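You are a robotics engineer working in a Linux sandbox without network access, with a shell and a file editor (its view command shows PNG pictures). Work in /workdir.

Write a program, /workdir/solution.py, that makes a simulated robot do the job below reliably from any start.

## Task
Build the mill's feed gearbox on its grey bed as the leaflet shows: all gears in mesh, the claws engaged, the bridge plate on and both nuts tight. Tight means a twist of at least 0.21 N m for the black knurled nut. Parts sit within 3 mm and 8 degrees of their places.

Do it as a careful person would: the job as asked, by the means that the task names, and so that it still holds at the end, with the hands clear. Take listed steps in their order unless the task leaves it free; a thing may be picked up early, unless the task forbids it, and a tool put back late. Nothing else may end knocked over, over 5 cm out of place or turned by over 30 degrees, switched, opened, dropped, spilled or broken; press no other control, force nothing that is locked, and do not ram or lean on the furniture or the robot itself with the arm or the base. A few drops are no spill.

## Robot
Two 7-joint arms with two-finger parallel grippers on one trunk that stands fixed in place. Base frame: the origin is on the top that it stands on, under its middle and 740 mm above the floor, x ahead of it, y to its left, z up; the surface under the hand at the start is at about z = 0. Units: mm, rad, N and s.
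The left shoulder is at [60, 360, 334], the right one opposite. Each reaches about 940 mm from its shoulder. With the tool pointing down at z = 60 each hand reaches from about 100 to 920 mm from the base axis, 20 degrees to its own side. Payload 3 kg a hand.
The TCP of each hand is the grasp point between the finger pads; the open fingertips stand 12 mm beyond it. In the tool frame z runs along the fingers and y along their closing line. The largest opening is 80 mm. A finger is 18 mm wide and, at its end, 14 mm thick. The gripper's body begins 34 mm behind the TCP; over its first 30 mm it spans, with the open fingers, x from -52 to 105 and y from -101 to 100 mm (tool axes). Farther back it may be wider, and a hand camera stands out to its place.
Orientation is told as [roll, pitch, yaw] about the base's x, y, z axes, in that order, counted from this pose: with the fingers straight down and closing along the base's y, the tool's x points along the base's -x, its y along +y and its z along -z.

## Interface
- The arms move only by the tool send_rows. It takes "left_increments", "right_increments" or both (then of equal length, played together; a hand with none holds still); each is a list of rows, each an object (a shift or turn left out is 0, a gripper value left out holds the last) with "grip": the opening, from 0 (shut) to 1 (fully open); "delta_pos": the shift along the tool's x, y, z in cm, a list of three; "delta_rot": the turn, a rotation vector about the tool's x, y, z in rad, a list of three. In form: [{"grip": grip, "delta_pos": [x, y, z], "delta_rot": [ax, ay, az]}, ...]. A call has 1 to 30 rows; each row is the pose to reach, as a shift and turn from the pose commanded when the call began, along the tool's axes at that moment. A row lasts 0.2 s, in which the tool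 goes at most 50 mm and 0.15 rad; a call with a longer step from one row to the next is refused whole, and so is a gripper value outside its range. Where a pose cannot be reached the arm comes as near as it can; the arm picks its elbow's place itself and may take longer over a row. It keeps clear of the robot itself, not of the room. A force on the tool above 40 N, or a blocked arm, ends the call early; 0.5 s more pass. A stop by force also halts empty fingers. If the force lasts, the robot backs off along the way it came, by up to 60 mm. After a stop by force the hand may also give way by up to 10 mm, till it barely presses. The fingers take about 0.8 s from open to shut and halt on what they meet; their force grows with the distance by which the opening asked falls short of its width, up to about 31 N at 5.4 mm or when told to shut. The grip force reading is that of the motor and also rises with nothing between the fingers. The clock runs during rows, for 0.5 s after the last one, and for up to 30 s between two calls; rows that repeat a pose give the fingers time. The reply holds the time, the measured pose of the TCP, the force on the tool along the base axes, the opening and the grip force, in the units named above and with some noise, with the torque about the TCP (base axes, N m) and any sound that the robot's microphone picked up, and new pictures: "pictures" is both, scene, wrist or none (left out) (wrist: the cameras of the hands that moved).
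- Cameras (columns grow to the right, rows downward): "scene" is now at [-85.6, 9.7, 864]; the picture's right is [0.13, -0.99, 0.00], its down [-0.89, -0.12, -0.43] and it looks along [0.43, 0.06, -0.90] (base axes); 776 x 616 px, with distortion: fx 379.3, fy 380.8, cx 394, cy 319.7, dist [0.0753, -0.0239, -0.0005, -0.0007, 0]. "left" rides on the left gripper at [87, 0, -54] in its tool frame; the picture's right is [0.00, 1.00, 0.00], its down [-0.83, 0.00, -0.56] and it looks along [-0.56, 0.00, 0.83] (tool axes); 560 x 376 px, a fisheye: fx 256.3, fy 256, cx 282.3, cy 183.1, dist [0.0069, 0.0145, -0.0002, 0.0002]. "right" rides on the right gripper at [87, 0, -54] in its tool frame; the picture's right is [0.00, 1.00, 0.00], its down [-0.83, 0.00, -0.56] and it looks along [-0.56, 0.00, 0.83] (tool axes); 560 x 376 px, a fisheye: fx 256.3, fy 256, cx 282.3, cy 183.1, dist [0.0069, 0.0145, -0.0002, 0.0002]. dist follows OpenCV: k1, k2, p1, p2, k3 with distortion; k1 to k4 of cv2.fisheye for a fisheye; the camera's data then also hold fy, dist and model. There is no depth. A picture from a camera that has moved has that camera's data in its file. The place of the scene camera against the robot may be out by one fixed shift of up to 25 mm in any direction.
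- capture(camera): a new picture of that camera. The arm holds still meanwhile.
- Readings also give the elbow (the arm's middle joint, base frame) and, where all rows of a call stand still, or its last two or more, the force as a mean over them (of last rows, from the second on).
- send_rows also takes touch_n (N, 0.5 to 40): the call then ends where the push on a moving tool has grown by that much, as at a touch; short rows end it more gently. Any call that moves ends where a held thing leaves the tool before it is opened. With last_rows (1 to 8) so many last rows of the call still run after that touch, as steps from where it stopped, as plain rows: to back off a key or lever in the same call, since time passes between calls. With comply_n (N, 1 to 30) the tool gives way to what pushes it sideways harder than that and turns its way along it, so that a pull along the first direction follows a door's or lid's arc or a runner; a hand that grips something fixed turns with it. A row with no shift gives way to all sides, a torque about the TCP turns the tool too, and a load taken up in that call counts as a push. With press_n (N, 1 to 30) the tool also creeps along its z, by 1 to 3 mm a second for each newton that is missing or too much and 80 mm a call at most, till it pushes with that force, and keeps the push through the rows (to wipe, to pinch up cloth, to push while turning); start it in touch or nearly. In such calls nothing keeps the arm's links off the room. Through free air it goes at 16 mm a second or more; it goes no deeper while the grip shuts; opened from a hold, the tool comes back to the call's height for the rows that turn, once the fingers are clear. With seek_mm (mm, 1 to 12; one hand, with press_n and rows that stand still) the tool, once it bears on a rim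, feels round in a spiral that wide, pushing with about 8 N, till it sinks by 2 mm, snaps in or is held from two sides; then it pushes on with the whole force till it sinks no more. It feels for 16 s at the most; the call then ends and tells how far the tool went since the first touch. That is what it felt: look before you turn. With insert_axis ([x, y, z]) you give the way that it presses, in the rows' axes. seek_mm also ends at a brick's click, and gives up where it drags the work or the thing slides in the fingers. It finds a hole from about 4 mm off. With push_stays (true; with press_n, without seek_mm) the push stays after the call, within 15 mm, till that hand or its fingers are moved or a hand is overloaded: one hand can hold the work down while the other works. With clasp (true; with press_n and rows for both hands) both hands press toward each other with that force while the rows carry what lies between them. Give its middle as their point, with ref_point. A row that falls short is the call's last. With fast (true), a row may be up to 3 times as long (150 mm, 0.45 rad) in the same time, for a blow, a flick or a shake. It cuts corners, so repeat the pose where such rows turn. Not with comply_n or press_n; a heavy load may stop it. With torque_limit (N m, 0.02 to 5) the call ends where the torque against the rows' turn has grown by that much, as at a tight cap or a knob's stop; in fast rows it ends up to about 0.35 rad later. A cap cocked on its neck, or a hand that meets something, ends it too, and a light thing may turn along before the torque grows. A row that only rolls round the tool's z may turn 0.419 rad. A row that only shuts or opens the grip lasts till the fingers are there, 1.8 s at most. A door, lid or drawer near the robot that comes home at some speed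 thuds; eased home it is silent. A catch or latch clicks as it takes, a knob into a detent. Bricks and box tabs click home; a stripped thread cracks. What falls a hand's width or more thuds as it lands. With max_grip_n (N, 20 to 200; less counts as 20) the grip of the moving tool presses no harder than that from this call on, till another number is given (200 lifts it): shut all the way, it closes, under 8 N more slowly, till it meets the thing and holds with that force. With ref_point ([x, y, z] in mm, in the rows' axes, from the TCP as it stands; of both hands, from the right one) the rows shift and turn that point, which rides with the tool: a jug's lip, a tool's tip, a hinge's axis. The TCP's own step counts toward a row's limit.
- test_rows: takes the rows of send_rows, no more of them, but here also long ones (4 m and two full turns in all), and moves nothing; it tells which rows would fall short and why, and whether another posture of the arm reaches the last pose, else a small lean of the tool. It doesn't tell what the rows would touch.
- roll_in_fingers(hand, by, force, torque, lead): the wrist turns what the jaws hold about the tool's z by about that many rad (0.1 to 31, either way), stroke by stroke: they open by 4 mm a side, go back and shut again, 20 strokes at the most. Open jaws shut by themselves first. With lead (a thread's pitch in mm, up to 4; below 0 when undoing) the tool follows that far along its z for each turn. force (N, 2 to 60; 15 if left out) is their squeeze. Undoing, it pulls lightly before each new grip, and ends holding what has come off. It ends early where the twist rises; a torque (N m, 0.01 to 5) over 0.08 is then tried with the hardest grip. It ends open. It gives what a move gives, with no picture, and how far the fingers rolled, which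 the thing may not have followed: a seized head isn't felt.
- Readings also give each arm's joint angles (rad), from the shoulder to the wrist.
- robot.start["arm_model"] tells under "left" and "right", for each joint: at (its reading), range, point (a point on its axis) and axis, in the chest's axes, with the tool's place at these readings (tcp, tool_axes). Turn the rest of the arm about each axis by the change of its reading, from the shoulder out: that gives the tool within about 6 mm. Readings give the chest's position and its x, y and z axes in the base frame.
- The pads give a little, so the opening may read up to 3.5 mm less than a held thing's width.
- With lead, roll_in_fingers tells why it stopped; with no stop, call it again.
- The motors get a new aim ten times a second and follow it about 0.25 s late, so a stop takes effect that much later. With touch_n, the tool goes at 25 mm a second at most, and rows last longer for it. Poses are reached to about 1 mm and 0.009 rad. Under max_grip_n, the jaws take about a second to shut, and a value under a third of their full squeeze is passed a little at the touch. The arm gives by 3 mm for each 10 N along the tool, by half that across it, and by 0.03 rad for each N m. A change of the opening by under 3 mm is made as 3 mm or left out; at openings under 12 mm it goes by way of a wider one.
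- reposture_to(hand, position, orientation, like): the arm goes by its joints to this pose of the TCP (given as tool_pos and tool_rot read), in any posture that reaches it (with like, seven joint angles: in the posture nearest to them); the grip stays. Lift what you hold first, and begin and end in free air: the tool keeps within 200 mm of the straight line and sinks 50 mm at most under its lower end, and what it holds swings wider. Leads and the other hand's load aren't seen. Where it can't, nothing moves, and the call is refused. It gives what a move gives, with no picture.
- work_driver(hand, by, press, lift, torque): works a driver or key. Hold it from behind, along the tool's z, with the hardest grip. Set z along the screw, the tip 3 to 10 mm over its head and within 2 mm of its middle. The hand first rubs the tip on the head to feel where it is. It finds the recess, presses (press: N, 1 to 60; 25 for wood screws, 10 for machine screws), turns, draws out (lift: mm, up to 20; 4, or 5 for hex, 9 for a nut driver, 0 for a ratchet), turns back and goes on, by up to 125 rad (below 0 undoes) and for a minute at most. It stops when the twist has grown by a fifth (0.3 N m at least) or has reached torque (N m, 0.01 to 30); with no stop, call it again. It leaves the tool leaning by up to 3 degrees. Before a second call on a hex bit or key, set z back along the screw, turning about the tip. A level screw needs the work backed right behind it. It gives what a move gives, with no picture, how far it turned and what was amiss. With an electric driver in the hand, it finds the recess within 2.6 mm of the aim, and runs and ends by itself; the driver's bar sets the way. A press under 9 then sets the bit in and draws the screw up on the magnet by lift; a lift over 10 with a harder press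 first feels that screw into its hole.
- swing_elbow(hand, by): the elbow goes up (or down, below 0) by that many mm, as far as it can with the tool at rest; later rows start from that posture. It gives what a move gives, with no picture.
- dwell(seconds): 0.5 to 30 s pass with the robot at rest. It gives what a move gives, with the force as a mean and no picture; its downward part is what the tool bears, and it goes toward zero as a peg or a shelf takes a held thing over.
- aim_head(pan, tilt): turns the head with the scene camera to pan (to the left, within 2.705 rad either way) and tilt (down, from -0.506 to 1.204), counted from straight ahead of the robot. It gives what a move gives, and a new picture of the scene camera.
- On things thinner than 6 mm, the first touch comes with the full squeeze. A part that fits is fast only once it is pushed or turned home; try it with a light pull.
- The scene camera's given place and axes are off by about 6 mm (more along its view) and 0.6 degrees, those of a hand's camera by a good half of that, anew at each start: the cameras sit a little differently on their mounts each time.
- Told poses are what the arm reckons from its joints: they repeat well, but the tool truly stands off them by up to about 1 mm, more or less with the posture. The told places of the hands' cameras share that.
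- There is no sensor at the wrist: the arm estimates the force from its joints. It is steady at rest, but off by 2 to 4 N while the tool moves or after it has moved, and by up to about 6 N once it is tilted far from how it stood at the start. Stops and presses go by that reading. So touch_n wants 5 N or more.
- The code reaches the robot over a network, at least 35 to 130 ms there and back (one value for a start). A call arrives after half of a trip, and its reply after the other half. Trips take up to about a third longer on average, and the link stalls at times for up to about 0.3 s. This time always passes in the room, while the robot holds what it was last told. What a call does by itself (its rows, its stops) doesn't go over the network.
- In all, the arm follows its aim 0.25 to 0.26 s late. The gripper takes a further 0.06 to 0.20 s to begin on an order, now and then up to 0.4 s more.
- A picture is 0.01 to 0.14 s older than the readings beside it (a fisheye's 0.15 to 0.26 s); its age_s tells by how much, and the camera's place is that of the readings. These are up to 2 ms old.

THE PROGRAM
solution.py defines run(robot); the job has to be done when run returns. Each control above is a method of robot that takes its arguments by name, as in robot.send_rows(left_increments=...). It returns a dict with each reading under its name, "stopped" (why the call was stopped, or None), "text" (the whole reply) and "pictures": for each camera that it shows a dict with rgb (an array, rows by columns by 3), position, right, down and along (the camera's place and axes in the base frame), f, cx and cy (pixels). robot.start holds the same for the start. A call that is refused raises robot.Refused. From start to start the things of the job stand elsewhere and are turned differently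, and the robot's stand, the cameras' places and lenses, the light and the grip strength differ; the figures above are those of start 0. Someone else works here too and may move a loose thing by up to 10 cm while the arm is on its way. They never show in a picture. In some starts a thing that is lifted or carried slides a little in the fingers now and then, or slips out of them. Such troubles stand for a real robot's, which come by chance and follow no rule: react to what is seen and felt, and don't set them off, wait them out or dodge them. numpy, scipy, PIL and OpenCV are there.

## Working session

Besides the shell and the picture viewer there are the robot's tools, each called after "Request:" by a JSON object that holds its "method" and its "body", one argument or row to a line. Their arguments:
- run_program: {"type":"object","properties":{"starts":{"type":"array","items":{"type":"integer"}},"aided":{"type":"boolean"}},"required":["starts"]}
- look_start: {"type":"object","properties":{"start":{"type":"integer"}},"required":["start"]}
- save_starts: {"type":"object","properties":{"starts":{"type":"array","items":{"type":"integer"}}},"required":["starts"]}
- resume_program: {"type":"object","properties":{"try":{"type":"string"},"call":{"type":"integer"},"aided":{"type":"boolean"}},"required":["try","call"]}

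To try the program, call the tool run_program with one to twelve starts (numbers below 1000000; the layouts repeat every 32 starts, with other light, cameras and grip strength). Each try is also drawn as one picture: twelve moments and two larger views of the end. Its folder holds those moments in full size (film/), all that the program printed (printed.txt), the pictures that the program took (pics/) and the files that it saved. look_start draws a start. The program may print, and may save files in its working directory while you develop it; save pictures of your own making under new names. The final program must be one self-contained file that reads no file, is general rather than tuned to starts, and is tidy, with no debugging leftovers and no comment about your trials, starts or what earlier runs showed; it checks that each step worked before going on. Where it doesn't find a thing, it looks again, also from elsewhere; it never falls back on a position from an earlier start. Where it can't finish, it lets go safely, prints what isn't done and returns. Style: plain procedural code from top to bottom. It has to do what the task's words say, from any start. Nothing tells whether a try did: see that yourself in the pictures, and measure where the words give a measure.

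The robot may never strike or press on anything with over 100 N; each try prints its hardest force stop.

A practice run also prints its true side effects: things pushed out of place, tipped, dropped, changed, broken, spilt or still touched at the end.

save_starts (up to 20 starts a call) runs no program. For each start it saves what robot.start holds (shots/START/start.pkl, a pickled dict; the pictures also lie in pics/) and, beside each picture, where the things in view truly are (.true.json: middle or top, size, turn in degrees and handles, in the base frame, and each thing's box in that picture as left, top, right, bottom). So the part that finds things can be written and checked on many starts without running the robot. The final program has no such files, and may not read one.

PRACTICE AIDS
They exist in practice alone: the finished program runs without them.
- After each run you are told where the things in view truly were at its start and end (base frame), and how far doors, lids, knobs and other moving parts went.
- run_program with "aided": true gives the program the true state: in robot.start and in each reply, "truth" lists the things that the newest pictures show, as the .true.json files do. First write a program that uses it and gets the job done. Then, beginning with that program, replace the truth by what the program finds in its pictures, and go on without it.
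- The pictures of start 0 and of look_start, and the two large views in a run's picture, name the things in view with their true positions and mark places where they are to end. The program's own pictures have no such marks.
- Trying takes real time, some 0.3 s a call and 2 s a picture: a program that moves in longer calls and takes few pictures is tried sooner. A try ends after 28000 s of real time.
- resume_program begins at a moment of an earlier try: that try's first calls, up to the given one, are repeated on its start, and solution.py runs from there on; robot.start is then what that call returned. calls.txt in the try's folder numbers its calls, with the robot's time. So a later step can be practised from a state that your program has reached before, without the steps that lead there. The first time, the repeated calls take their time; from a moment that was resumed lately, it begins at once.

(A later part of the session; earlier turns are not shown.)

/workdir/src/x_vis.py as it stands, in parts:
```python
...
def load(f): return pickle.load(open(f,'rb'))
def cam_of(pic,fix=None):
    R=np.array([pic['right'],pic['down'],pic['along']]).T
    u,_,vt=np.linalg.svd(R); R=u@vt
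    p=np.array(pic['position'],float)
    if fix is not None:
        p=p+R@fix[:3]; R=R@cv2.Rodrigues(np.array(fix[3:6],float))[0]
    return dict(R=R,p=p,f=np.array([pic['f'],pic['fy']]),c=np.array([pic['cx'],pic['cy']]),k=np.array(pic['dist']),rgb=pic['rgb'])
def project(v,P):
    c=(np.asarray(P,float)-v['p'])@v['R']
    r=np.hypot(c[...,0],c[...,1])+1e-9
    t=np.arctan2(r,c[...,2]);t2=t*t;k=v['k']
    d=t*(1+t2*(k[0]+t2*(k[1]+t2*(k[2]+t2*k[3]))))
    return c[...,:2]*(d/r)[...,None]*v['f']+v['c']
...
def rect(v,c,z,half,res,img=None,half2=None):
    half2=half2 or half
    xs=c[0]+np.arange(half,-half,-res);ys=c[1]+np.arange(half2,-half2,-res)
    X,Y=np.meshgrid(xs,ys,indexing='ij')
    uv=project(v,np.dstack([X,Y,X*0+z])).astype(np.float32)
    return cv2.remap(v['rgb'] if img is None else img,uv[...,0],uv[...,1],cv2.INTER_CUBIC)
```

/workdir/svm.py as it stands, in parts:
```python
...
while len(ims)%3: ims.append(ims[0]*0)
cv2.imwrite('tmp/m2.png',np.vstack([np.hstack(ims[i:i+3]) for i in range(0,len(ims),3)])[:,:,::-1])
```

Request:
{"method": "run_program", "body": {
  "starts": [0],
  "aided": true
}}

```text
start 0: the program ran to its end; ended at 288 s after 190 calls; force stops 1, the hardest at 62 N; side effects: none; picture: runs/009_start0/film.png
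truly, at the start (base frame, mm): steel axle middle [319.0, 351.0, 44.0], turned -88.0 degrees; flanged bush middle [502.0, 222.0, 24.0], turned -8.0 degrees; steel axle middle [321.0, 311.0, 44.0], turned -88.0 degrees; flanged bush middle [173.0, 123.0, 24.0], turned -66.0 degrees; steel axle middle [322.0, 271.0, 44.0], turned -88.0 degrees; flanged bush middle [94.0, 195.0, 24.0], turned 75.0 degrees; black gear middle [432.0, -227.0, 21.0], turned -122.0 degrees; steel gear middle [469.0, 13.0, 12.0], turned -164.0 degrees; brass gear middle [216.0, -275.0, 12.0], turned 147.0 degrees; short spacer middle [241.0, -96.0, 12.0], turned 103.0 degrees; cream gear middle [357.0, -55.0, 9.0], turned 50.0 degrees; blue pillar middle [417.0, 114.0, 24.0], turned -20.0 degrees; blue pillar middle [375.0, 176.0, 24.0], turned -37.0 degrees; bridge plate middle [503.0, -209.0, 5.0], turned 91.0 degrees; black knurled nut middle [372.0, -221.0, 9.0], turned 86.0 degrees; black knurled nut middle [339.0, -324.0, 9.0], turned -27.0 degrees
truly, at the end (base frame, mm): steel axle middle [319.0, 351.0, 44.0], turned -88.0 degrees; flanged bush middle [502.0, 222.0, 24.0], turned -8.0 degrees; steel axle middle [321.0, 311.0, 44.0], turned -88.0 degrees; flanged bush middle [136.0, 163.0, 24.0], turned -63.0 degrees; steel axle middle [322.0, 271.0, 44.0], turned -88.0 degrees; flanged bush middle [94.0, 195.0, 24.0], turned 75.0 degrees; black gear middle [432.0, -226.0, 21.0], turned -122.0 degrees; steel gear middle [469.0, 13.0, 12.0], turned -164.0 degrees; brass gear middle [216.0, -275.0, 12.0], turned 147.0 degrees; short spacer middle [241.0, -96.0, 12.0], turned 103.0 degrees; cream gear middle [357.0, -55.0, 9.0], turned 50.0 degrees; blue pillar middle [417.0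, 114.0, 24.0], turned -20.0 degrees; blue pillar middle [375.0, 176.0, 24.0], turned -37.0 degrees; bridge plate middle [503.0, -209.0, 5.0], turned 91.0 degrees; black knurled nut middle [372.0, -221.0, 9.0], turned 86.0 degrees; black knurled nut middle [339.0, -324.0, 9.0], turned -27.0 degrees
 -0.1 129.9]
right 12 [  0.1   0.3 130.1] [  0.2   0.  129.9]
right 13 [  0.3   0.  130.2] [  0.3   0.  130. ]
slide [20, 0, 0] [ 0.  -0.3  0.2] [ 0.  -0.1  0.1] [0.   0.   2.01]
slide [20, 0, 0] [ 0.  -0.1  0.1] [ 0.  -0.1  0.2] [0.   0.   2.01]
slide [20, 0, 0] [ 0.  -0.1  0.1] [ 0.  -0.1  0.1] [ 0.    0.   -5.99]
slide [0, 20, 0] [-0.4  0.   0.1] [-0.2 -0.1  0.1] [0.   0.   2.01]
slide [0, 20, 0] [-0.2 -0.1  0.1] [-0.2 -0.1  0.1] [0.   0.   2.01]
slide [0, 20, 0] [-0.2 -0.1  0.1] [-0.2 -0.1  0.1] [0.   0.   2.01]
slide [0, 0, 20] [ 0.6  1.  -0.9] [ 0.6  1.  -0.9] [-2.69 -0.88 -6.98]
slide [0, 0, 20] [-0.4 -0.5  0.1] [-0.4 -0.5  0.2] [5.81 0.45 2.02]
slide [0, 0, 20] [ 0.8 -0.1  0.4] [ 0.8 -0.2  0.3] [-2.68 -0.89  2.02]
slide [0, 0, 0] [-0.3  0.4 -0.5] [-0.4  0.5 -0.2] [-2.24  0.    2.01]
slide [0, 0, 0] [ 0.3 -0.5  0.4] [ 0.  -0.5  0.2] [ 3.58  0.44 -2.98]
slide [0, 0, 0] [ 0.  -0.5  0.2] [ 0.  -0.5  0.2] [ 3.58  0.44 -2.98]
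no IK right [526.99 254.9  170.  ]
no IK right [337.84 309.16 170.  ]
left 0 [  0.    0.3 129.3] [  0.2   0.3 129.4]
left 1 [ -0.1  -0.2 129.6] [  0.1  -0.2 129.6]
left 2 [ -0.1   0.2 130.4] [ -0.1   0.2 130.3]
left 3 [ -0.1   0.3 130. ] [ -0.2   0.3 130. ]
left 4 [ -0.4   0.  129.9] [ -0.3   0.  129.9]
left 5 [ -0.3   0.  129.7] [ -0.3   0.  129.7]
left 6 [ -0.2   0.2 129.5] [ -0.2   0.2 129.5]
left 7 [ -0.3   0.  219.9] [ -0.4   0.  219.6]
left 8 [  0.1   0.  220.1] [  0.1   0.  220.1]
left 9 [ -0.2   0.  219.8] [ -0.1   0.  219.9]
left 10 [  0.1   0.1 219.8] [  0.1   0.1 219.8]
left 11 [ -0.2   0.  129.7] [ -0.2   0.  129.9]
left 12 [ -0.4   0.2 130.2] [ -0.2   0.4 130.1]
no IK left [267.  53. 130.]
slide [20, 0, 0] [-0.6  0.3 -0.5] [-0.8  0.2 -0.4] [ 6.68 -6.36 -3.16]
slide [20, 0, 0] [ 0.5 -0.8  0.7] [ 0.5 -0.8  0.7] [-3.89  2.21 -3.15]
slide [20, 0, 0] [ 0.3  0.2 -0.5] [ 0.3  0.1 -0.5] [-3.34  1.36  5.85]
slide [0, 20, 0] [-0.8 -0.4  0.1] [-0.3  0.   0.5] [3.05 0.85 0.85]
slide [0, 20, 0] [-0.3 -0.1 -0.5] [-0.3 -0.1 -0.3] [ 3.61  0.02 -1.15]
slide [0, 20, 0] [-0.3  0.3  0.8] [-0.3  0.2  0.7] [-4.44 -0.57 -1.15]
slide [0, 0, 20] [ 1.  -0.6 -0.5] [ 0.8 -0.1 -0.6] [ 3.61  0.02 -1.15]
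slide [0, 0, 20] [-0.2 -0.3  0.4] [-0.1 -0.2  0.3] [ 3.61  0.02 -1.15]
slide [0, 0, 20] [-0.1 -0.2  0.4] [-0.1 -0.1  0.3] [-4.44 -0.57 -1.15]
slide [0, 0, 0] [-0.1  0.2 -0.5] [-0.2  0.2 -0.7] [-2.25  3.31  7.85]
slide [0, 0, 0] [-0.4  0.4  0.2] [-0.4  0.3  0.2] [-2.23  3.32 -0.15]
slide [0, 0, 0] [ 0.3 -0.7  0.2] [ 0.3 -0.6  0.2] [-0.8  -7.77 -1.13]
```

```bash
cd /workdir; cat > tmp/a.py <<'E'
import sys; sys.path.insert(0,'src')
from x_vis import *
import os
fs=glob.glob('runs/009_start0/c*.pkl')
ds=sorted([(load(f)['r']['t'],f) for f in fs])
for t,f in ds:
    d=load(f)
    b=[x['centre'] for x in d['truth'] if x['name']=='flanged bush' and x['centre'][0]<200 and x['centre'][1]<190]
    if 'cu_' in f or f.endswith('13.pkl'): print(t,f.split('/')[-1],d['pose'][0],b,[l for l in d['r']['text'].split('\n') if 'stop' in l])
ims=[]
for t,f in ds:
    if 'cu_' in f:
        d=load(f);im=d['pic']['rgb'][::-1,::-1]
        im=cv2.resize(im[100:300,180:380],None,fx=1.4,fy=1.4,interpolation=cv2.INTER_CUBIC);cv2.putText(im,f.split('_')[-1][:-4],(5,20),0,0.6,(255,255,0),1);ims.append(im)
while len(ims)%6: ims.append(ims[0]*0)
cv2.imwrite('tmp/m2.png',np.clip(1.3*np.vstack([np.hstack(ims[i:i+6]) for i in range(0,len(ims),6)])[:,:,::-1],0,255).astype(np.uint8))
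E
python3 tmp/a.py
```

```text
49.9 cal_right13.pkl [267.3  53.  130. ] [[136.0, 163.0, 24.0]] []
88.9 cu_steel0.pkl [469.   13.2  47.7] [[136.0, 163.0, 24.0]] []
95.1 cu_steel1.pkl [499.6  41.5  50. ] [[136.0, 163.0, 24.0]] []
101.9 cu_cream0.pkl [357.5 -55.6  59.1] [[136.0, 163.0, 24.0]] []
107.7 cu_cream1.pkl [385.8 -25.6  45.7] [[136.0, 163.0, 24.0]] []
113.8 cu_black0.pkl [ 431.5 -227.2   66.8] [[136.0, 163.0, 24.0]] []
119.4 cu_black1.pkl [ 470.6 -212.3   68.2] [[136.0, 163.0, 24.0]] []
125.1 cu_nut0.pkl [ 372.1 -220.8   56.4] [[136.0, 163.0, 24.0]] []
130.9 cu_nut1.pkl [ 409.8 -205.    43. ] [[136.0, 163.0, 24.0]] []
136.5 cu_spacer0.pkl [240.6 -95.6 107.3] [[136.0, 163.0, 24.0]] []
141.6 cu_spacer1.pkl [263.8 -61.6  99.2] [[136.0, 163.0, 24.0]] []
146.6 cu_pillar0.pkl [417.3 113.6  73.3] [[136.0, 163.0, 24.0]] []
152.8 cu_pillar1.pkl [441.3 146.7  74.7] [[136.0, 163.0, 24.0]] []
158.3 cu_bush0.pkl [502.2 222.2  71.4] [[136.0, 163.0, 24.0]] []
162.0 cu_bush1.pkl [513.3 236.6 126.5] [[136.0, 163.0, 24.0]] []
169.4 cu_plate0.pkl [ 502.2 -209.1   49.9] [[136.0, 163.0, 24.0]] []
176.0 cu_plate1.pkl [ 541.8 -194.9   72.3] [[136.0, 163.0, 24.0]] ['stops so far: 1, the hardest at 62 N']
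181.7 cu_axle0.pkl [321.6 270.6 107.3] [[136.0, 163.0, 24.0]] ['stops so far: 1, the hardest at 62 N']
186.0 cu_axle1.pkl [333.5 298.6 126.2] [[136.0, 163.0, 24.0]] ['stops so far: 1, the hardest at 62 N']
193.2 cu_stud0.pkl [268.  -49.9 125.1] [[136.0, 163.0, 24.0]] ['stops so far: 1, the hardest at 62 N']
197.9 cu_stud1.pkl [290.6 -15.4 126.3] [[136.0, 163.0, 24.0]] ['stops so far: 1, the hardest at 62 N']
203.3 cu_brass1.pkl [ 251.5 -255.3   49.6] [[136.0, 163.0, 24.0]] ['stops so far: 1, the hardest at 62 N']
```

View /workdir/tmp/m2.png

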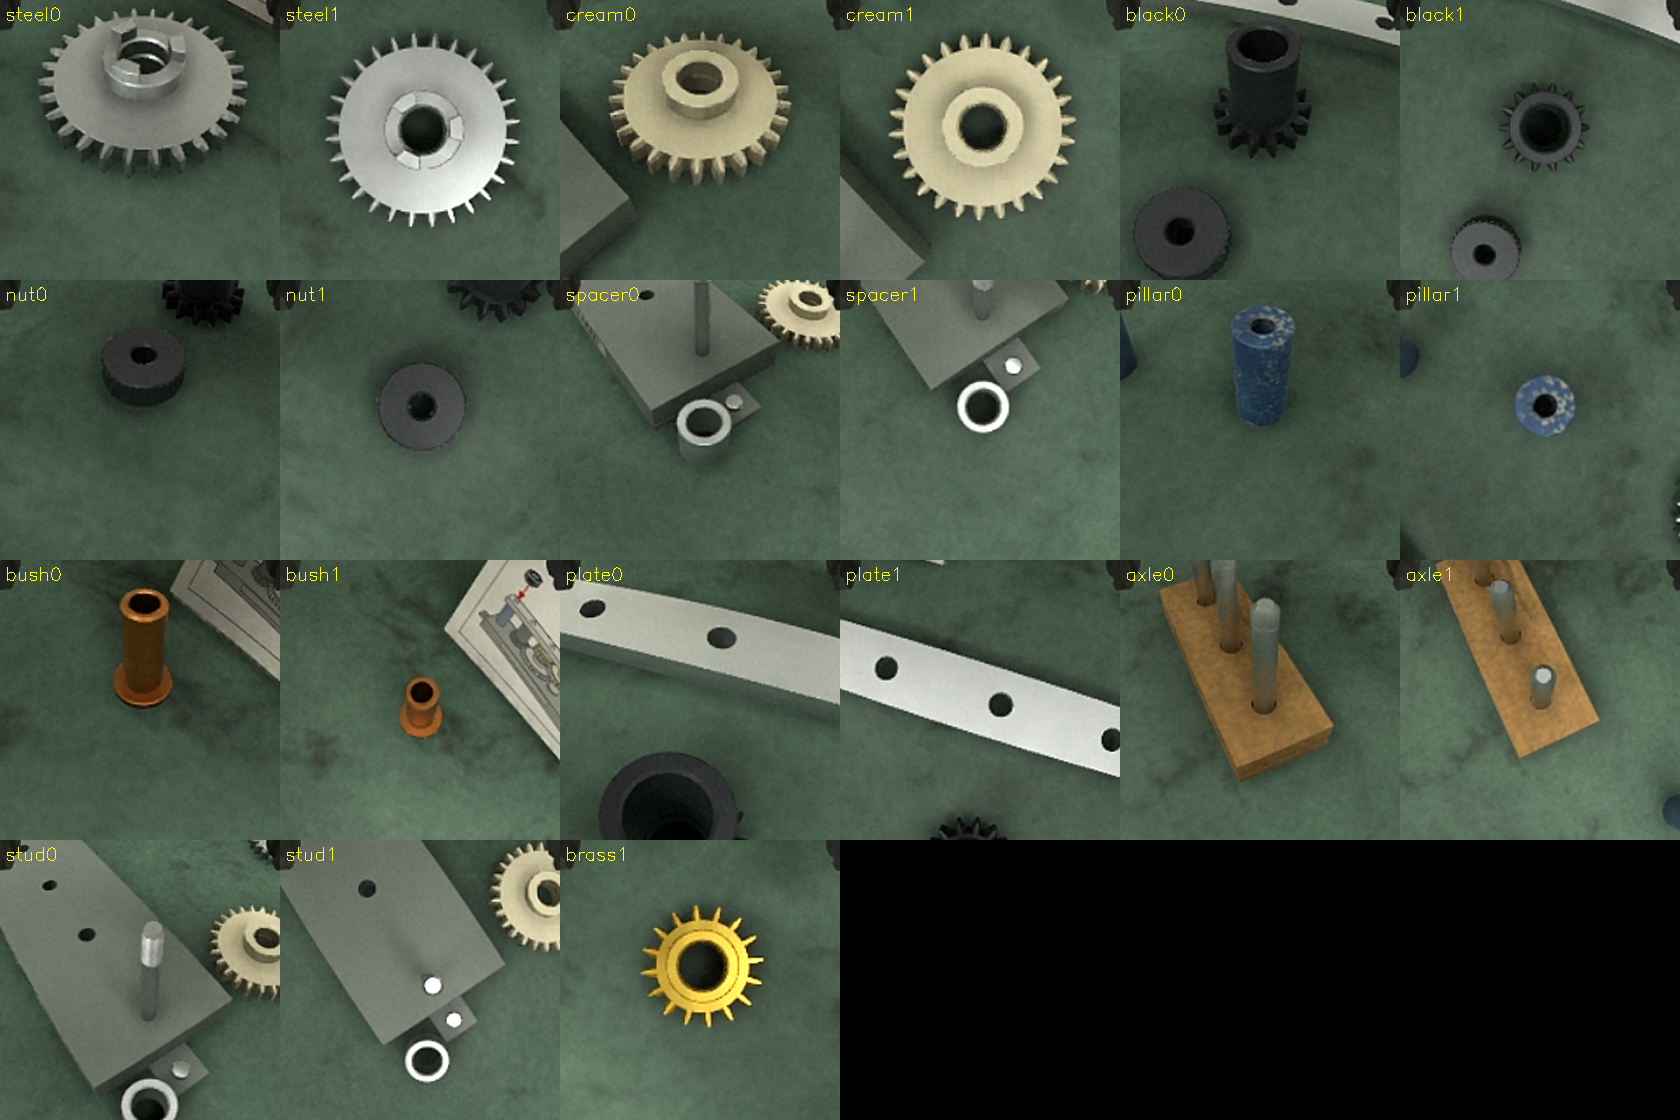

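```bash
cd /workdir; cat >> src/x_vis.py <<'E'
from scipy.optimize import least_squares
from scipy.ndimage import map_coordinates, gaussian_filter1d
from scipy.spatial.transform import Rotation
MOUNT_R=np.array([[0,1,0],[-np.cos(.597),0,-np.sin(.597)],[-np.sin(.597),0,np.cos(.597)]]).T
MOUNT_P=np.array([87,0,-54.])
def cam_tool(d,fix=np.zeros(6)):
    v=cam_of(d['pic']);p,R=d['pose']
    v['p']=p+R@(MOUNT_P+fix[:3]); v['R']=R@MOUNT_R@cv2.Rodrigues(np.array(fix[3:6],float))[0]
    if len(fix)>6: v['f']=v['f']*(1+fix[6])
    if len(fix)>7: v['c']=v['c']+fix[7:9]
    return v
def circle(c,r,n=40):
    a=np.arange(n)*2*np.pi/n
    return np.array(c)+r*np.c_[np.cos(a),np.sin(a),0*a]
def find_edges(img,uv,nrm,reach,sign):
    s=np.arange(-reach,reach+.01,.25)
    P=uv[:,None]+nrm[:,None]*s[None,:,None]
    prof=map_coordinates(img,[P[...,1],P[...,0]],order=1,mode='nearest')
    g=gaussian_filter1d(prof,3,axis=1,order=1,mode='nearest')
    g=g*sign if sign else np.abs(g)
    i=np.clip(g.argmax(1),1,len(s)-2);k=np.arange(len(uv))
    a,b,c=g[k,i-1],g[k,i],g[k,i+1]
    o=s[i]+.25*np.clip(.5*(a-c)/(a-2*b+c-1e-9),-1,1)
    return uv+nrm*o[:,None],b
def circle_edges(v,c,r,reach,sign,img=None,n=40):
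    uv=project(v,circle(c,r,n));t=np.roll(uv,-1,0)-np.roll(uv,1,0)
    nrm=np.c_[t[:,1],-t[:,0]];nrm/=np.linalg.norm(nrm,axis=1)[:,None]
    nrm*=np.sign(np.sum(nrm*(uv-uv.mean(0))))
    img=v['rgb'].astype(float).mean(2) if img is None else img
    e,w=find_edges(img,uv,nrm,reach,sign)
    return e,nrm,w
E
cat > tmp/ba.py <<'E'
import sys; sys.path.insert(0,'src')
from x_vis import *
np.set_printoptions(precision=3,suppress=True,linewidth=200)
def holes(x):
    return [np.array([x[0]+s*x[4]*np.cos(x[2]),x[1]+s*x[4]*np.sin(x[2]),x[3]]) for s in(-1,0,1)]
for h in ('right','left'):
  ds=[load(f) for f in sorted(glob.glob(f'runs/009_start0/cal_{h}*'))]
  for mode,nf in (('tool',6),('tool',9),('cam',6)):
    mk=(lambda d,f:cam_tool(d,f)) if mode=='tool' else (lambda d,f:cam_of(d['pic'],f))
    x=np.r_[267,53,np.pi/2,24,51.3,5.5,np.zeros(nf)]
    for it,reach in enumerate((14,10,6,3,2.5)):
        obs=[]
        for d in ds:
            v=mk(d,x[6:]); o=[]
            for j,c in enumerate(holes(x)):
                uv=project(v,c)
                if not(20<uv[0]<540 and 15<uv[1]<300) or (uv[1]>235 and abs(uv[0]-282)>70): continue
                e,n,w=circle_edges(v,c,x[5],reach,1); o.append((j,e,n,w>0.3*np.median(w)))
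            obs.append(o)
        def res(x,split=False):
            out=[];H=holes(x)
            for d,o in zip(ds,obs):
                v=mk(d,x[6:])
                for j,e,n,w in o:
                    r=np.sum((project(v,circle(H[j],x[5]))-e)*n,1)*w
                    out.append(np.linalg.lstsq(n,r,rcond=None)[0] if split else r)
            return np.array(out) if split else np.concatenate(out)
        s=least_squares(res,x,loss='soft_l1',f_scale=.3);x=s.x
    r=res(x,True)
    print(h,mode,x[:6],x[6:9],x[9:12]*1000,x[12:],'rms px',np.sqrt((r**2).mean(0)))
    if mode=='tool' and nf==6: np.save(f'tmp/fix0_{h}.npy',x)
E
python3 tmp/ba.py
```

```text
right tool [267.037  57.724   1.575  20.265  52.287   5.098] [ 0.401  1.349 -0.255] [-0.391  7.933 -3.662] [] rms px [0.17  0.134]
right tool [267.034  57.726   1.574  20.21   52.34    5.104] [ 1.029  1.354 -1.397] [10.028 -3.959 -4.015] [ 0.006 -3.007 -2.505] rms px [0.16  0.114]
right cam [266.746  57.723   1.57   20.509  52.484   5.118] [ 1.963  0.051 -1.72 ] [ 1.113  4.495 -0.393] [] rms px [0.091 0.13 ]
left tool [267.054  57.552   1.57   20.228  52.451   5.02 ] [-0.45   1.495  3.305] [ 0.038 -3.379  4.201] [] rms px [0.133 0.149]
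left tool [267.05   57.555   1.57   20.046  52.515   5.027] [-0.64   1.471  4.193] [-0.507  5.002  4.42 ] [-0.005  2.081 -0.208] rms px [0.128 0.15 ]
left cam [268.497  57.474   1.573  19.442  52.435   5.021] [ 1.061 -2.193  2.47 ] [-2.941 -0.991  0.917] [] rms px [0.111 0.12 ]
```

```bash
cd /workdir; cat > tmp/geo.py <<'E'
import sys; sys.path.insert(0,'src')
from x_vis import *
np.set_printoptions(precision=2,suppress=True,linewidth=200)
fix=np.load('tmp/fix0_right.npy')[6:]
V=lambda n:cam_tool(load(f'runs/009_start0/cu_{n}.pkl'),fix)
def fit(name,views,c,z,r,sign):
    x=np.array([*c,z,r],float); vs=[V(name+k) for k in views]
    for reach in (4,3,2,2):
        obs=[circle_edges(v,x[:3],x[3],reach,sign) for v in vs]
        f=lambda y:np.concatenate([np.sum((project(v,circle(y[:3],y[3]))-e)*n,1)*np.minimum(w/np.median(w),1) for v,(e,n,w) in zip(vs,obs)]+[[(y[2]-z)*(10 if len(vs)==1 else 0)]])
        x=least_squares(f,x,loss='cauchy',f_scale=.3).x
    print(name,x,'rms',np.median(np.abs(f(x))).round(2))
for a in [('cream','01',(357,-55),18.5,8.5,1),('cream','01',(357,-55),18.5,13.5,-1),('black','01',(432,-226.5),42,8.5,1),('black','01',(432,-226.5),42,12.5,0),('nut','01',(372,-221),17,4.5,1),('nut','01',(372,-221),17,14.5,0),
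 ('spacer','01',(241,-96),23,8.5,1),('spacer','01',(241,-96),23,12.5,-1),('pillar','01',(417,114),48,4.5,1),('pillar','01',(417,114),48,10.5,-1),('bush','01',(502,222),47,5.4,1),('bush','01',(502,222),47,8,-1),('bush','01',(502,222),3,12.5,-1),('brass','1',(216,-275),24,8.5,1),('brass','1',(216,-275),24,13.5,0),('steel','01',(469,13),18,8.5,1),('stud','1',(267.4,-50),92,3.5,-1),('stud','01',(267.4,-50),92,3.5,-1),('axle','01',(322,271),82,3,0),('axle','0',(322,271),20,5.5,1),('plate','01',(503,-209),10,5.5,1),('plate','01',(502,-156.5),10,5.5,1),('plate','0',(501,-101),10,4.5,1)]: fit(*a)
ims=[]
for n,c,z in (('steel1',(469,13),12),('steel1',(469,13),23),('cream1',(357,-55),12),('brass1',(216,-275),18),('black1',(432,-226.5),12),('stud1',(267,-50),20)):
    im=rect(V(n),c,z,45,.18).copy()
    for k in range(0,500,int(round(10/.18*1))): pass
    for r in (10,20,30,40): cv2.circle(im,(250,250),int(round(r/.18)),(255,0,0),1)
    ims.append(im)
cv2.imwrite('tmp/m2.png',np.clip(1.2*np.vstack([np.hstack(ims[i:i+3]) for i in (0,3)])[:,:,::-1],0,255).astype(np.uint8))
E
python3 tmp/geo.py
```

```text
cream [357.12 -54.84  17.83   8.19] rms 0.15
cream [356.99 -55.03  18.42  13.73] rms 0.24
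black [ 431.67 -226.8    41.56    8.47] rms 0.39
black [ 431.88 -226.89   41.02   12.14] rms 0.31
nut [ 372.03 -221.46   17.04    4.75] rms 0.3
nut [ 372.34 -221.33   15.9    14.38] rms 0.16
spacer [241.37 -95.68  21.95   8.49] rms 0.2
spacer [241.46 -95.5   22.36  12.32] rms 0.15
pillar [417.53 113.75  47.25   4.02] rms 0.12
pillar [417.38 113.83  47.46  10.36] rms 0.35
bush [502.34 221.95  46.94   5.09] rms 0.13
bush [502.12 221.44  46.79   7.83] rms 0.21
bush [502.78 222.41   2.46  12.27] rms 0.14
brass [ 215.58 -274.56   24.      8.76] rms 0.1
brass [ 217.17 -276.02   24.     13.56] rms 0.51
steel [468.63  12.67  17.2    8.55] rms 0.29
stud [270.48 -49.41  92.     3.99] rms 0.27
stud [268.51 -49.38  89.84   3.13] rms 0.36
axle [322.6  271.12  81.82   2.83] rms 0.17
axle [322.39 271.43  20.     6.  ] rms 0.06
plate [ 502.79 -209.39    7.77    5.33] rms 0.59
plate [ 501.46 -155.63   10.37    5.08] rms 0.36
plate [ 501.04 -100.56   10.      4.3 ] rms 0.05
```

View /workdir/tmp/m2.png

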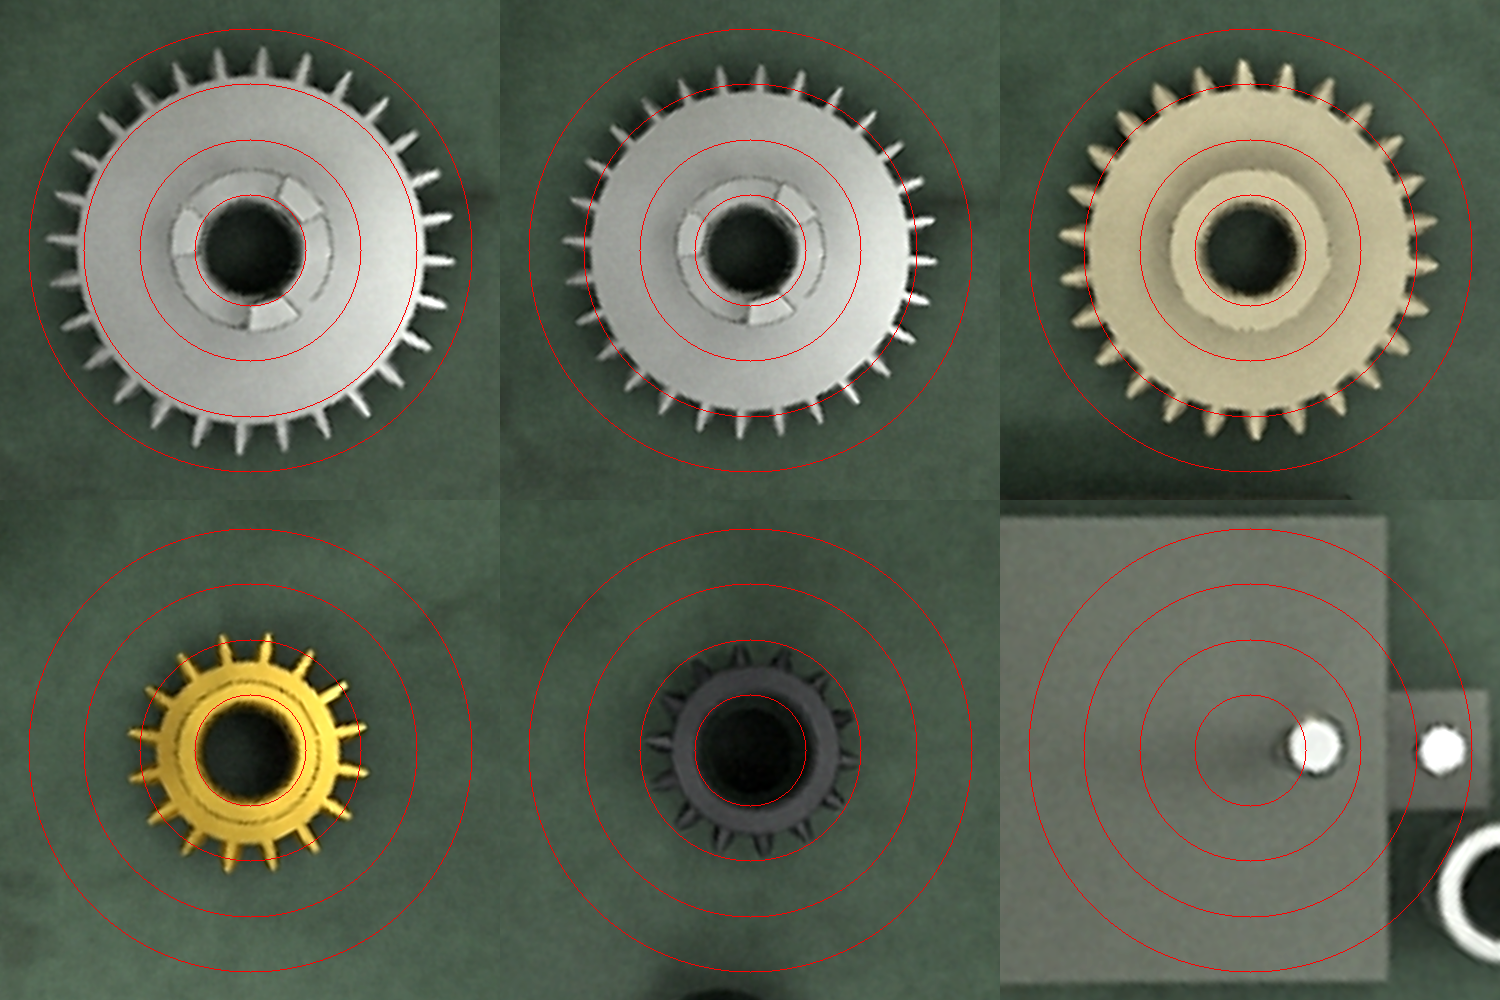

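```bash
cd /workdir
cat > tmp/sv.py <<'E'
import sys; sys.path.insert(0,'src')
from x_vis import *
def svdir(s): return (glob.glob(f'runs/00[78]_start{s}')[0])
def balance(rgb):
    im=cv2.GaussianBlur(rgb.astype(np.float32),(0,0),.8)+2
    sm=cv2.GaussianBlur(im,(0,0),2)
    green=2*sm[...,1]/(sm[...,0]+sm[...,2])
    m=(green>1.17)&(sm[...,1]>25)
    med=np.median(sm[m],0)
    return im/med*[.7,1,.8],med,m.mean()
if __name__=='__main__':
  for s in (0,1,2,5,7,9,12,17,21,30):
    o=[]
    for f in ('sv_right2','sv_right5','sv_left4','sv_left7'):
        d=load(f'{svdir(s)}/{f}.pkl');im,med,fr=balance(d['pic']['rgb'])
        g=np.median(im[345:365,240:320].reshape(-1,3),0)
        o.append(f'{med.round()} {(g/g[1]).round(2)}')
    print(s,*o)
E
python3 tmp/sv.py
cat > tmp/a.py <<'E'
exec(open('tmp/sv.py').read().split("if __name__")[0])
out=[]
for s in (5,7,17,21):
    ds=[load(f) for f in sorted(glob.glob(svdir(s)+'/sv*'))]
    yc={5:-50,7:0,17:-170,21:480}[s]
    X,Y=np.meshgrid(np.arange(600,0,-1.5),np.arange(yc+600,yc-600,-1.5),indexing='ij')
    free=np.zeros(X.shape);best=np.zeros(X.shape+(3,));W=np.zeros(X.shape)+1e-9
    for d in ds:
        v=cam_tool(d);im,_,_=balance(v['rgb'])
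        sm=cv2.GaussianBlur(im.astype(np.float32),(0,0),.8)
        green=2*sm[...,1]/(sm[...,0]+sm[...,2])
        ok=np.zeros(green.shape,np.float32);cv2.circle(ok,(282,183),275,1,-1);ok[310:]=0;ok[240:,60:210]=0;ok[240:,355:500]=0
        mat=((green>1.19)&(sm[...,0]<.85*sm[...,1])&(sm[...,2]<.95*sm[...,1]))*ok
        P=np.dstack([X,Y,X*0+6]);uv=project(v,P).astype(np.float32)
        free+=cv2.remap(mat.astype(np.float32),uv[...,0],uv[...,1],1)
        P=np.dstack([X,Y,X*0+18]);uv=project(v,P).astype(np.float32)
        w=cv2.remap(ok,uv[...,0],uv[...,1],1)*(400/np.linalg.norm(P-v['p'],axis=2))**16
        best+=w[...,None]*cv2.remap(im.astype(np.float32),uv[...,0],uv[...,1],1);W+=w
    a=np.clip(best/W[...,None]*80,0,255)
    out.append(np.hstack([a,np.repeat(np.clip(free,0,4)[...,None]*60,3,2)]))
cv2.imwrite('tmp/m2.png',np.vstack(out)[:,:,::-1].astype(np.uint8))
E
python3 tmp/a.py
```

```text
0 [71. 88. 72.] [0.88 1.   0.89] [61. 76. 62.] [0.88 1.   0.89] [60. 74. 59.] [0.88 1.   0.9 ] [58. 72. 57.] [0.89 1.   0.9 ]
1 [62. 78. 63.] [0.87 1.   0.91] [60. 75. 61.] [0.88 1.   0.88] [64. 81. 64.] [0.89 1.   0.9 ] [62. 78. 61.] [0.88 1.   0.89]
2 [66. 77. 63.] [0.89 1.   0.88] [64. 75. 62.] [0.87 1.   0.89] [69. 81. 65.] [0.88 1.   0.9 ] [68. 80. 63.] [0.88 1.   0.89]
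5 [68. 92. 80.] [0.88 1.   0.88] [61. 83. 72.] [0.89 1.   0.88] [66. 85. 72.] [0.88 1.   0.93] [62. 80. 68.] [0.88 1.   0.91]
7 [74. 96. 85.] [0.88 1.   0.88] [63. 82. 73.] [0.89 1.   0.87] [60. 78. 69.] [0.88 1.   0.91] [65. 84. 74.] [0.86 1.   0.9 ]
9 [65. 84. 75.] [0.87 1.   0.91] [71. 90. 81.] [0.87 1.   0.89] [62. 79. 71.] [0.89 1.   0.89] [66. 85. 76.] [0.89 1.   0.88]
12 [73. 91. 78.] [0.86 1.   0.92] [74. 91. 79.] [0.85 1.   0.91] [77. 96. 82.] [0.69 1.   0.8 ] [72. 89. 76.] [0.87 1.   0.88]
17 [58. 76. 64.] [0.88 1.   0.91] [63. 82. 69.] [0.88 1.   0.89] [55. 71. 60.] [0.88 1.   0.9 ] [50. 65. 55.] [0.89 1.   0.89]
21 [74. 84. 62.] [0.87 1.   0.91] [67. 75. 55.] [0.86 1.   0.92] [64. 77. 57.] [0.88 1.   0.89] [58. 69. 51.] [0.89 1.   0.89]
30 [63. 79. 66.] [0.87 1.   0.92] [72. 91. 76.] [0.86 1.   0.89] [71. 88. 72.] [0.88 1.   0.89] [72. 88. 72.] [0.88 1.   0.89]
```

View /workdir/tmp/m2.png

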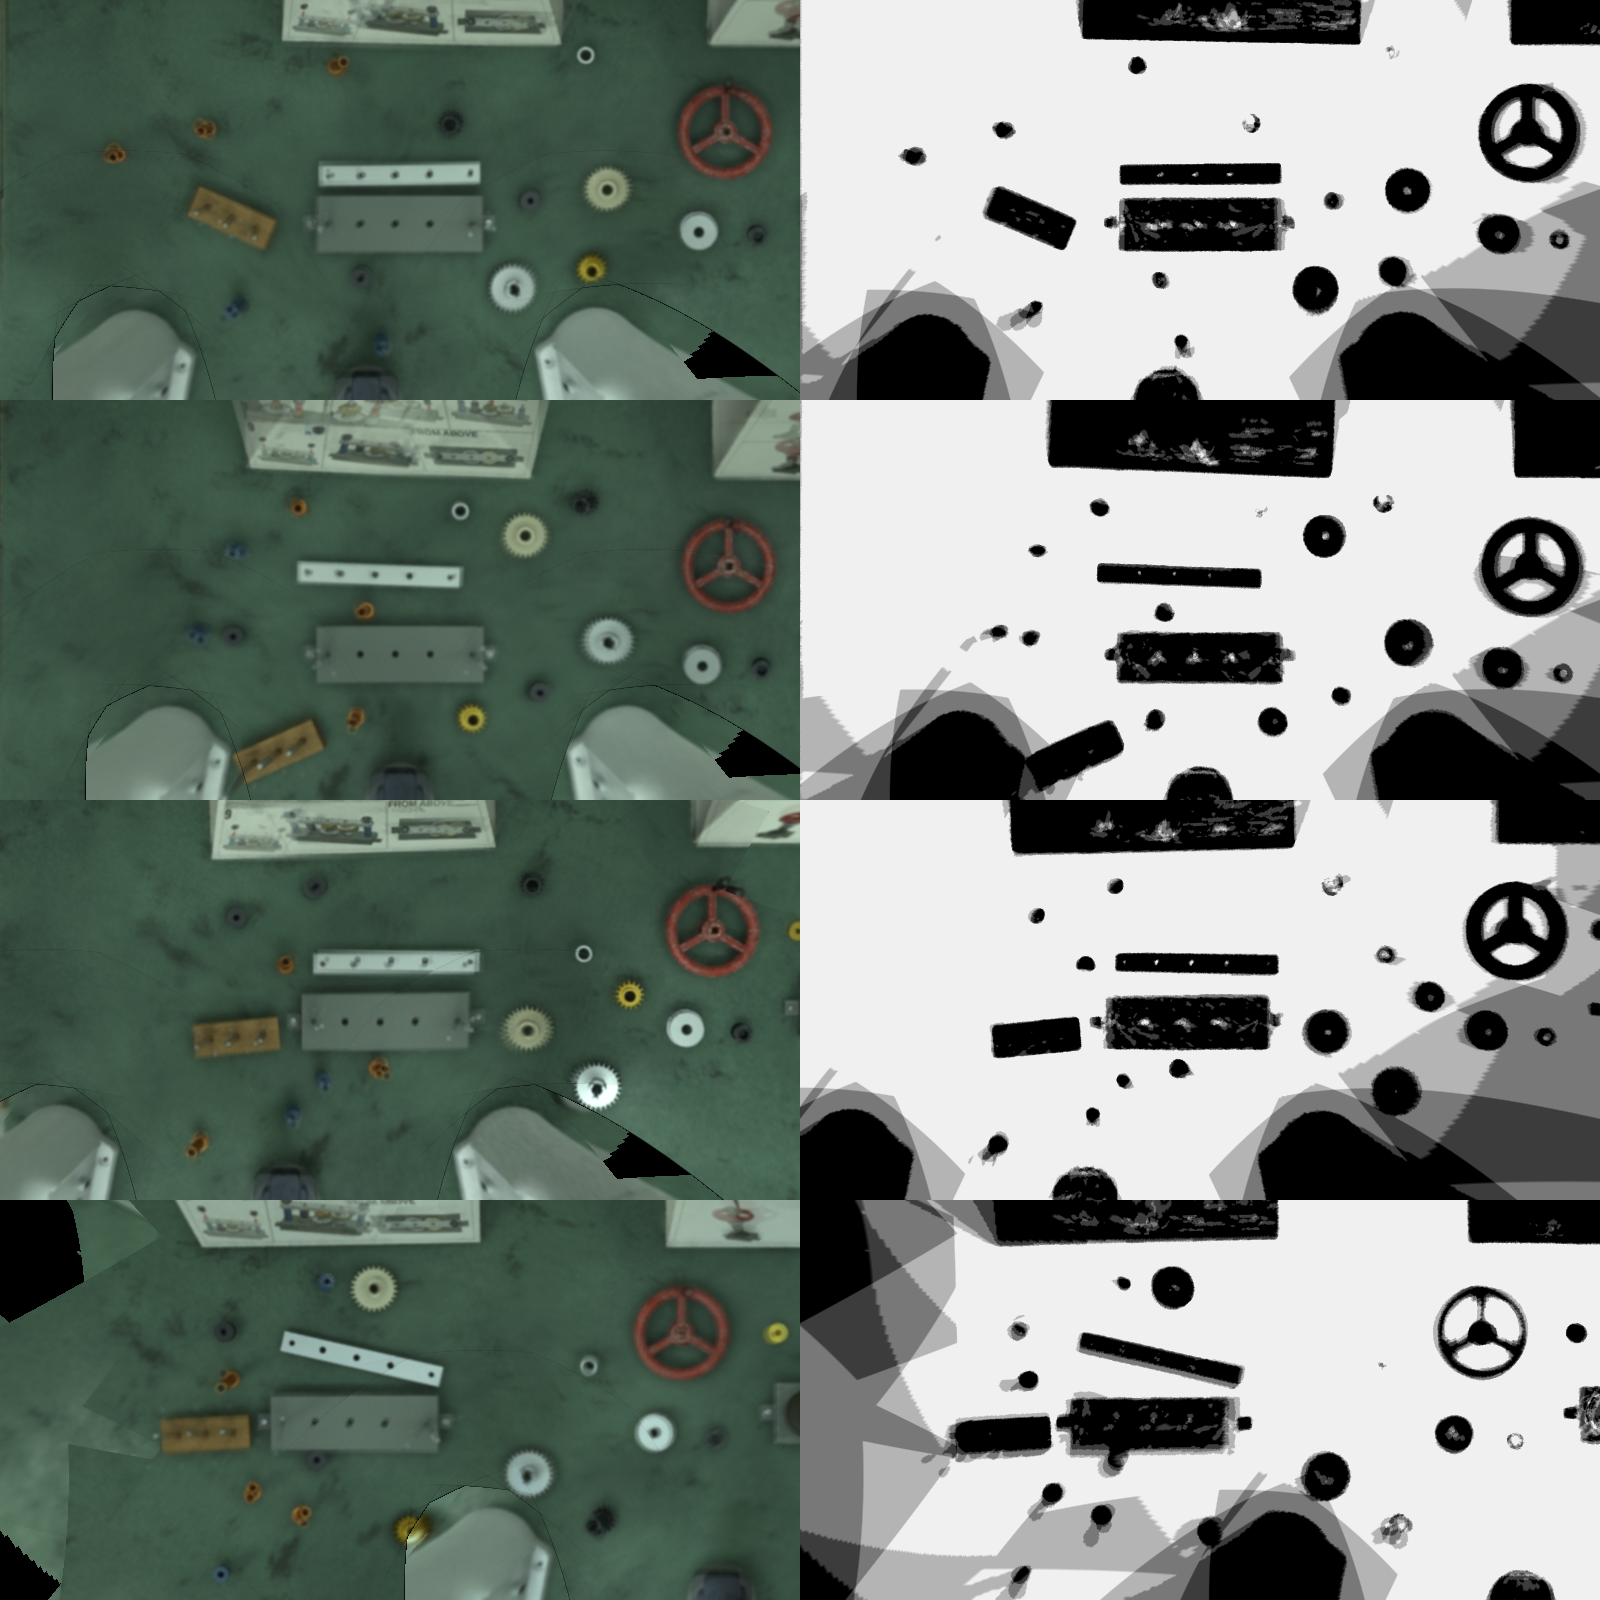

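```bash
cd /workdir; cat > tmp/stat.py <<'E'
exec(open('tmp/sv.py').read().split("if __name__")[0])
import collections
np.set_printoptions(precision=2,suppress=True,linewidth=200)
def feat(rgb):
    im=np.log(cv2.GaussianBlur(rgb.astype(np.float32),(0,0),.7)+4)
    sm=cv2.GaussianBlur(im,(0,0),2)
    m=(2*sm[...,1]-sm[...,0]-sm[...,2]>.28)&(sm[...,1]>3.3)
    im=im-np.median(sm[m],0)
    return np.dstack([im.mean(2),im[...,0]-im[...,1],im[...,2]-im[...,1]])
K={'flanged bush':(47,6.6,6.6),'black gear':(42,10.3,10.3),'steel gear':(12,22,25),'brass gear':(22,12,14),'short spacer':(22.5,10.4,10.4),'cream gear':(12,20,25),'blue pillar':(47.5,7.3,7.3),'black knurled nut':(17,9,11),'bridge plate':(10,10,10),'steel axle':(20,16,16)}
D=collections.defaultdict(list)
for s in [*range(20),21,26,28,30]:
    for f in sorted(glob.glob(svdir(s)+'/sv*')):
        d=load(f);v=cam_tool(d);F=feat(v['rgb'])
        for t in d['truth']:
            if t['name'] not in K: continue
            z,r,_=K[t['name']];c=np.array([*t['centre'][:2],z]);uv=project(v,c)
            if not(60<uv[0]<500 and 15<uv[1]<230) or np.linalg.norm(c-v['p'])>480: continue
            best=None
            g=np.array([(a,b,0) for a in range(-6,7,1) for b in range(-6,7,1)])
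            P=project(v,circle(c,r,16)[None]+g[:,None]).astype(np.float32)
            val=cv2.remap(F,P[...,0],P[...,1],1)
            sc=np.linalg.norm(val*[.4,1,1],axis=2).mean(1)-val.std(1).sum(1)*.7
            if t['name'] in('black gear','black knurled nut'): sc=val[...,1:].mean((1,2))-val.std(1).sum(1)*.2
            D[t['name']].append(np.median(val[sc.argmax()],0))
        m=F[20:230,100:460].reshape(-1,3);m=m[(np.abs(m[:,1:]).max(1)<.15)]
        if len(m)>5000: D['mat'].extend(m[::2000])
for k,x in D.items():
    x=np.array(x);print(k,len(x),*[np.percentile(x[:,i],(2,10,50,90,98)) for i in range(3)])
E
python3 tmp/stat.py
```

```text
mat 10720 [-0.4  -0.17  0.01  0.14  0.3 ] [-0.03 -0.02  0.    0.04  0.14] [-0.03 -0.01  0.01  0.04  0.09]
steel axle 287 [-0.06  0.02  0.13  0.21  0.24] [0.43 0.45 0.46 0.48 0.48] [-0.32 -0.31 -0.28 -0.26 -0.24]
flanged bush 346 [-0.56 -0.17  0.03  0.31  0.5 ] [0.35 0.44 0.51 0.61 0.67] [-0.6  -0.43 -0.27 -0.21 -0.16]
blue pillar 263 [-0.12  0.08  0.19  0.31  0.39] [-0.02  0.    0.03  0.06  0.08] [0.25 0.29 0.33 0.35 0.36]
short spacer 124 [0.36 0.62 0.76 0.9  0.95] [0.16 0.17 0.18 0.2  0.2 ] [0.12 0.13 0.15 0.17 0.17]
steel gear 102 [0.54 0.65 0.85 1.03 1.16] [0.18 0.19 0.2  0.2  0.21] [0.14 0.15 0.16 0.18 0.19]
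brass gear 84 [-0.08  0.    0.32  0.73  0.81] [0.24 0.3  0.4  0.44 0.47] [-1.09 -0.97 -0.79 -0.53 -0.29]
cream gear 125 [0.64 0.71 0.78 0.85 0.88] [0.24 0.24 0.25 0.26 0.26] [-0.02 -0.01 -0.    0.01  0.02]
black gear 111 [-0.47 -0.39 -0.26  0.    0.12] [0.13 0.14 0.15 0.17 0.18] [0.14 0.15 0.17 0.18 0.2 ]
black knurled nut 255 [-0.4  -0.31 -0.16  0.08  0.2 ] [0.17 0.18 0.19 0.19 0.2 ] [0.19 0.19 0.2  0.21 0.22]
bridge plate 152 [0.76 0.81 0.91 1.04 1.11] [0.18 0.19 0.2  0.21 0.21] [0.13 0.14 0.16 0.17 0.19]
```

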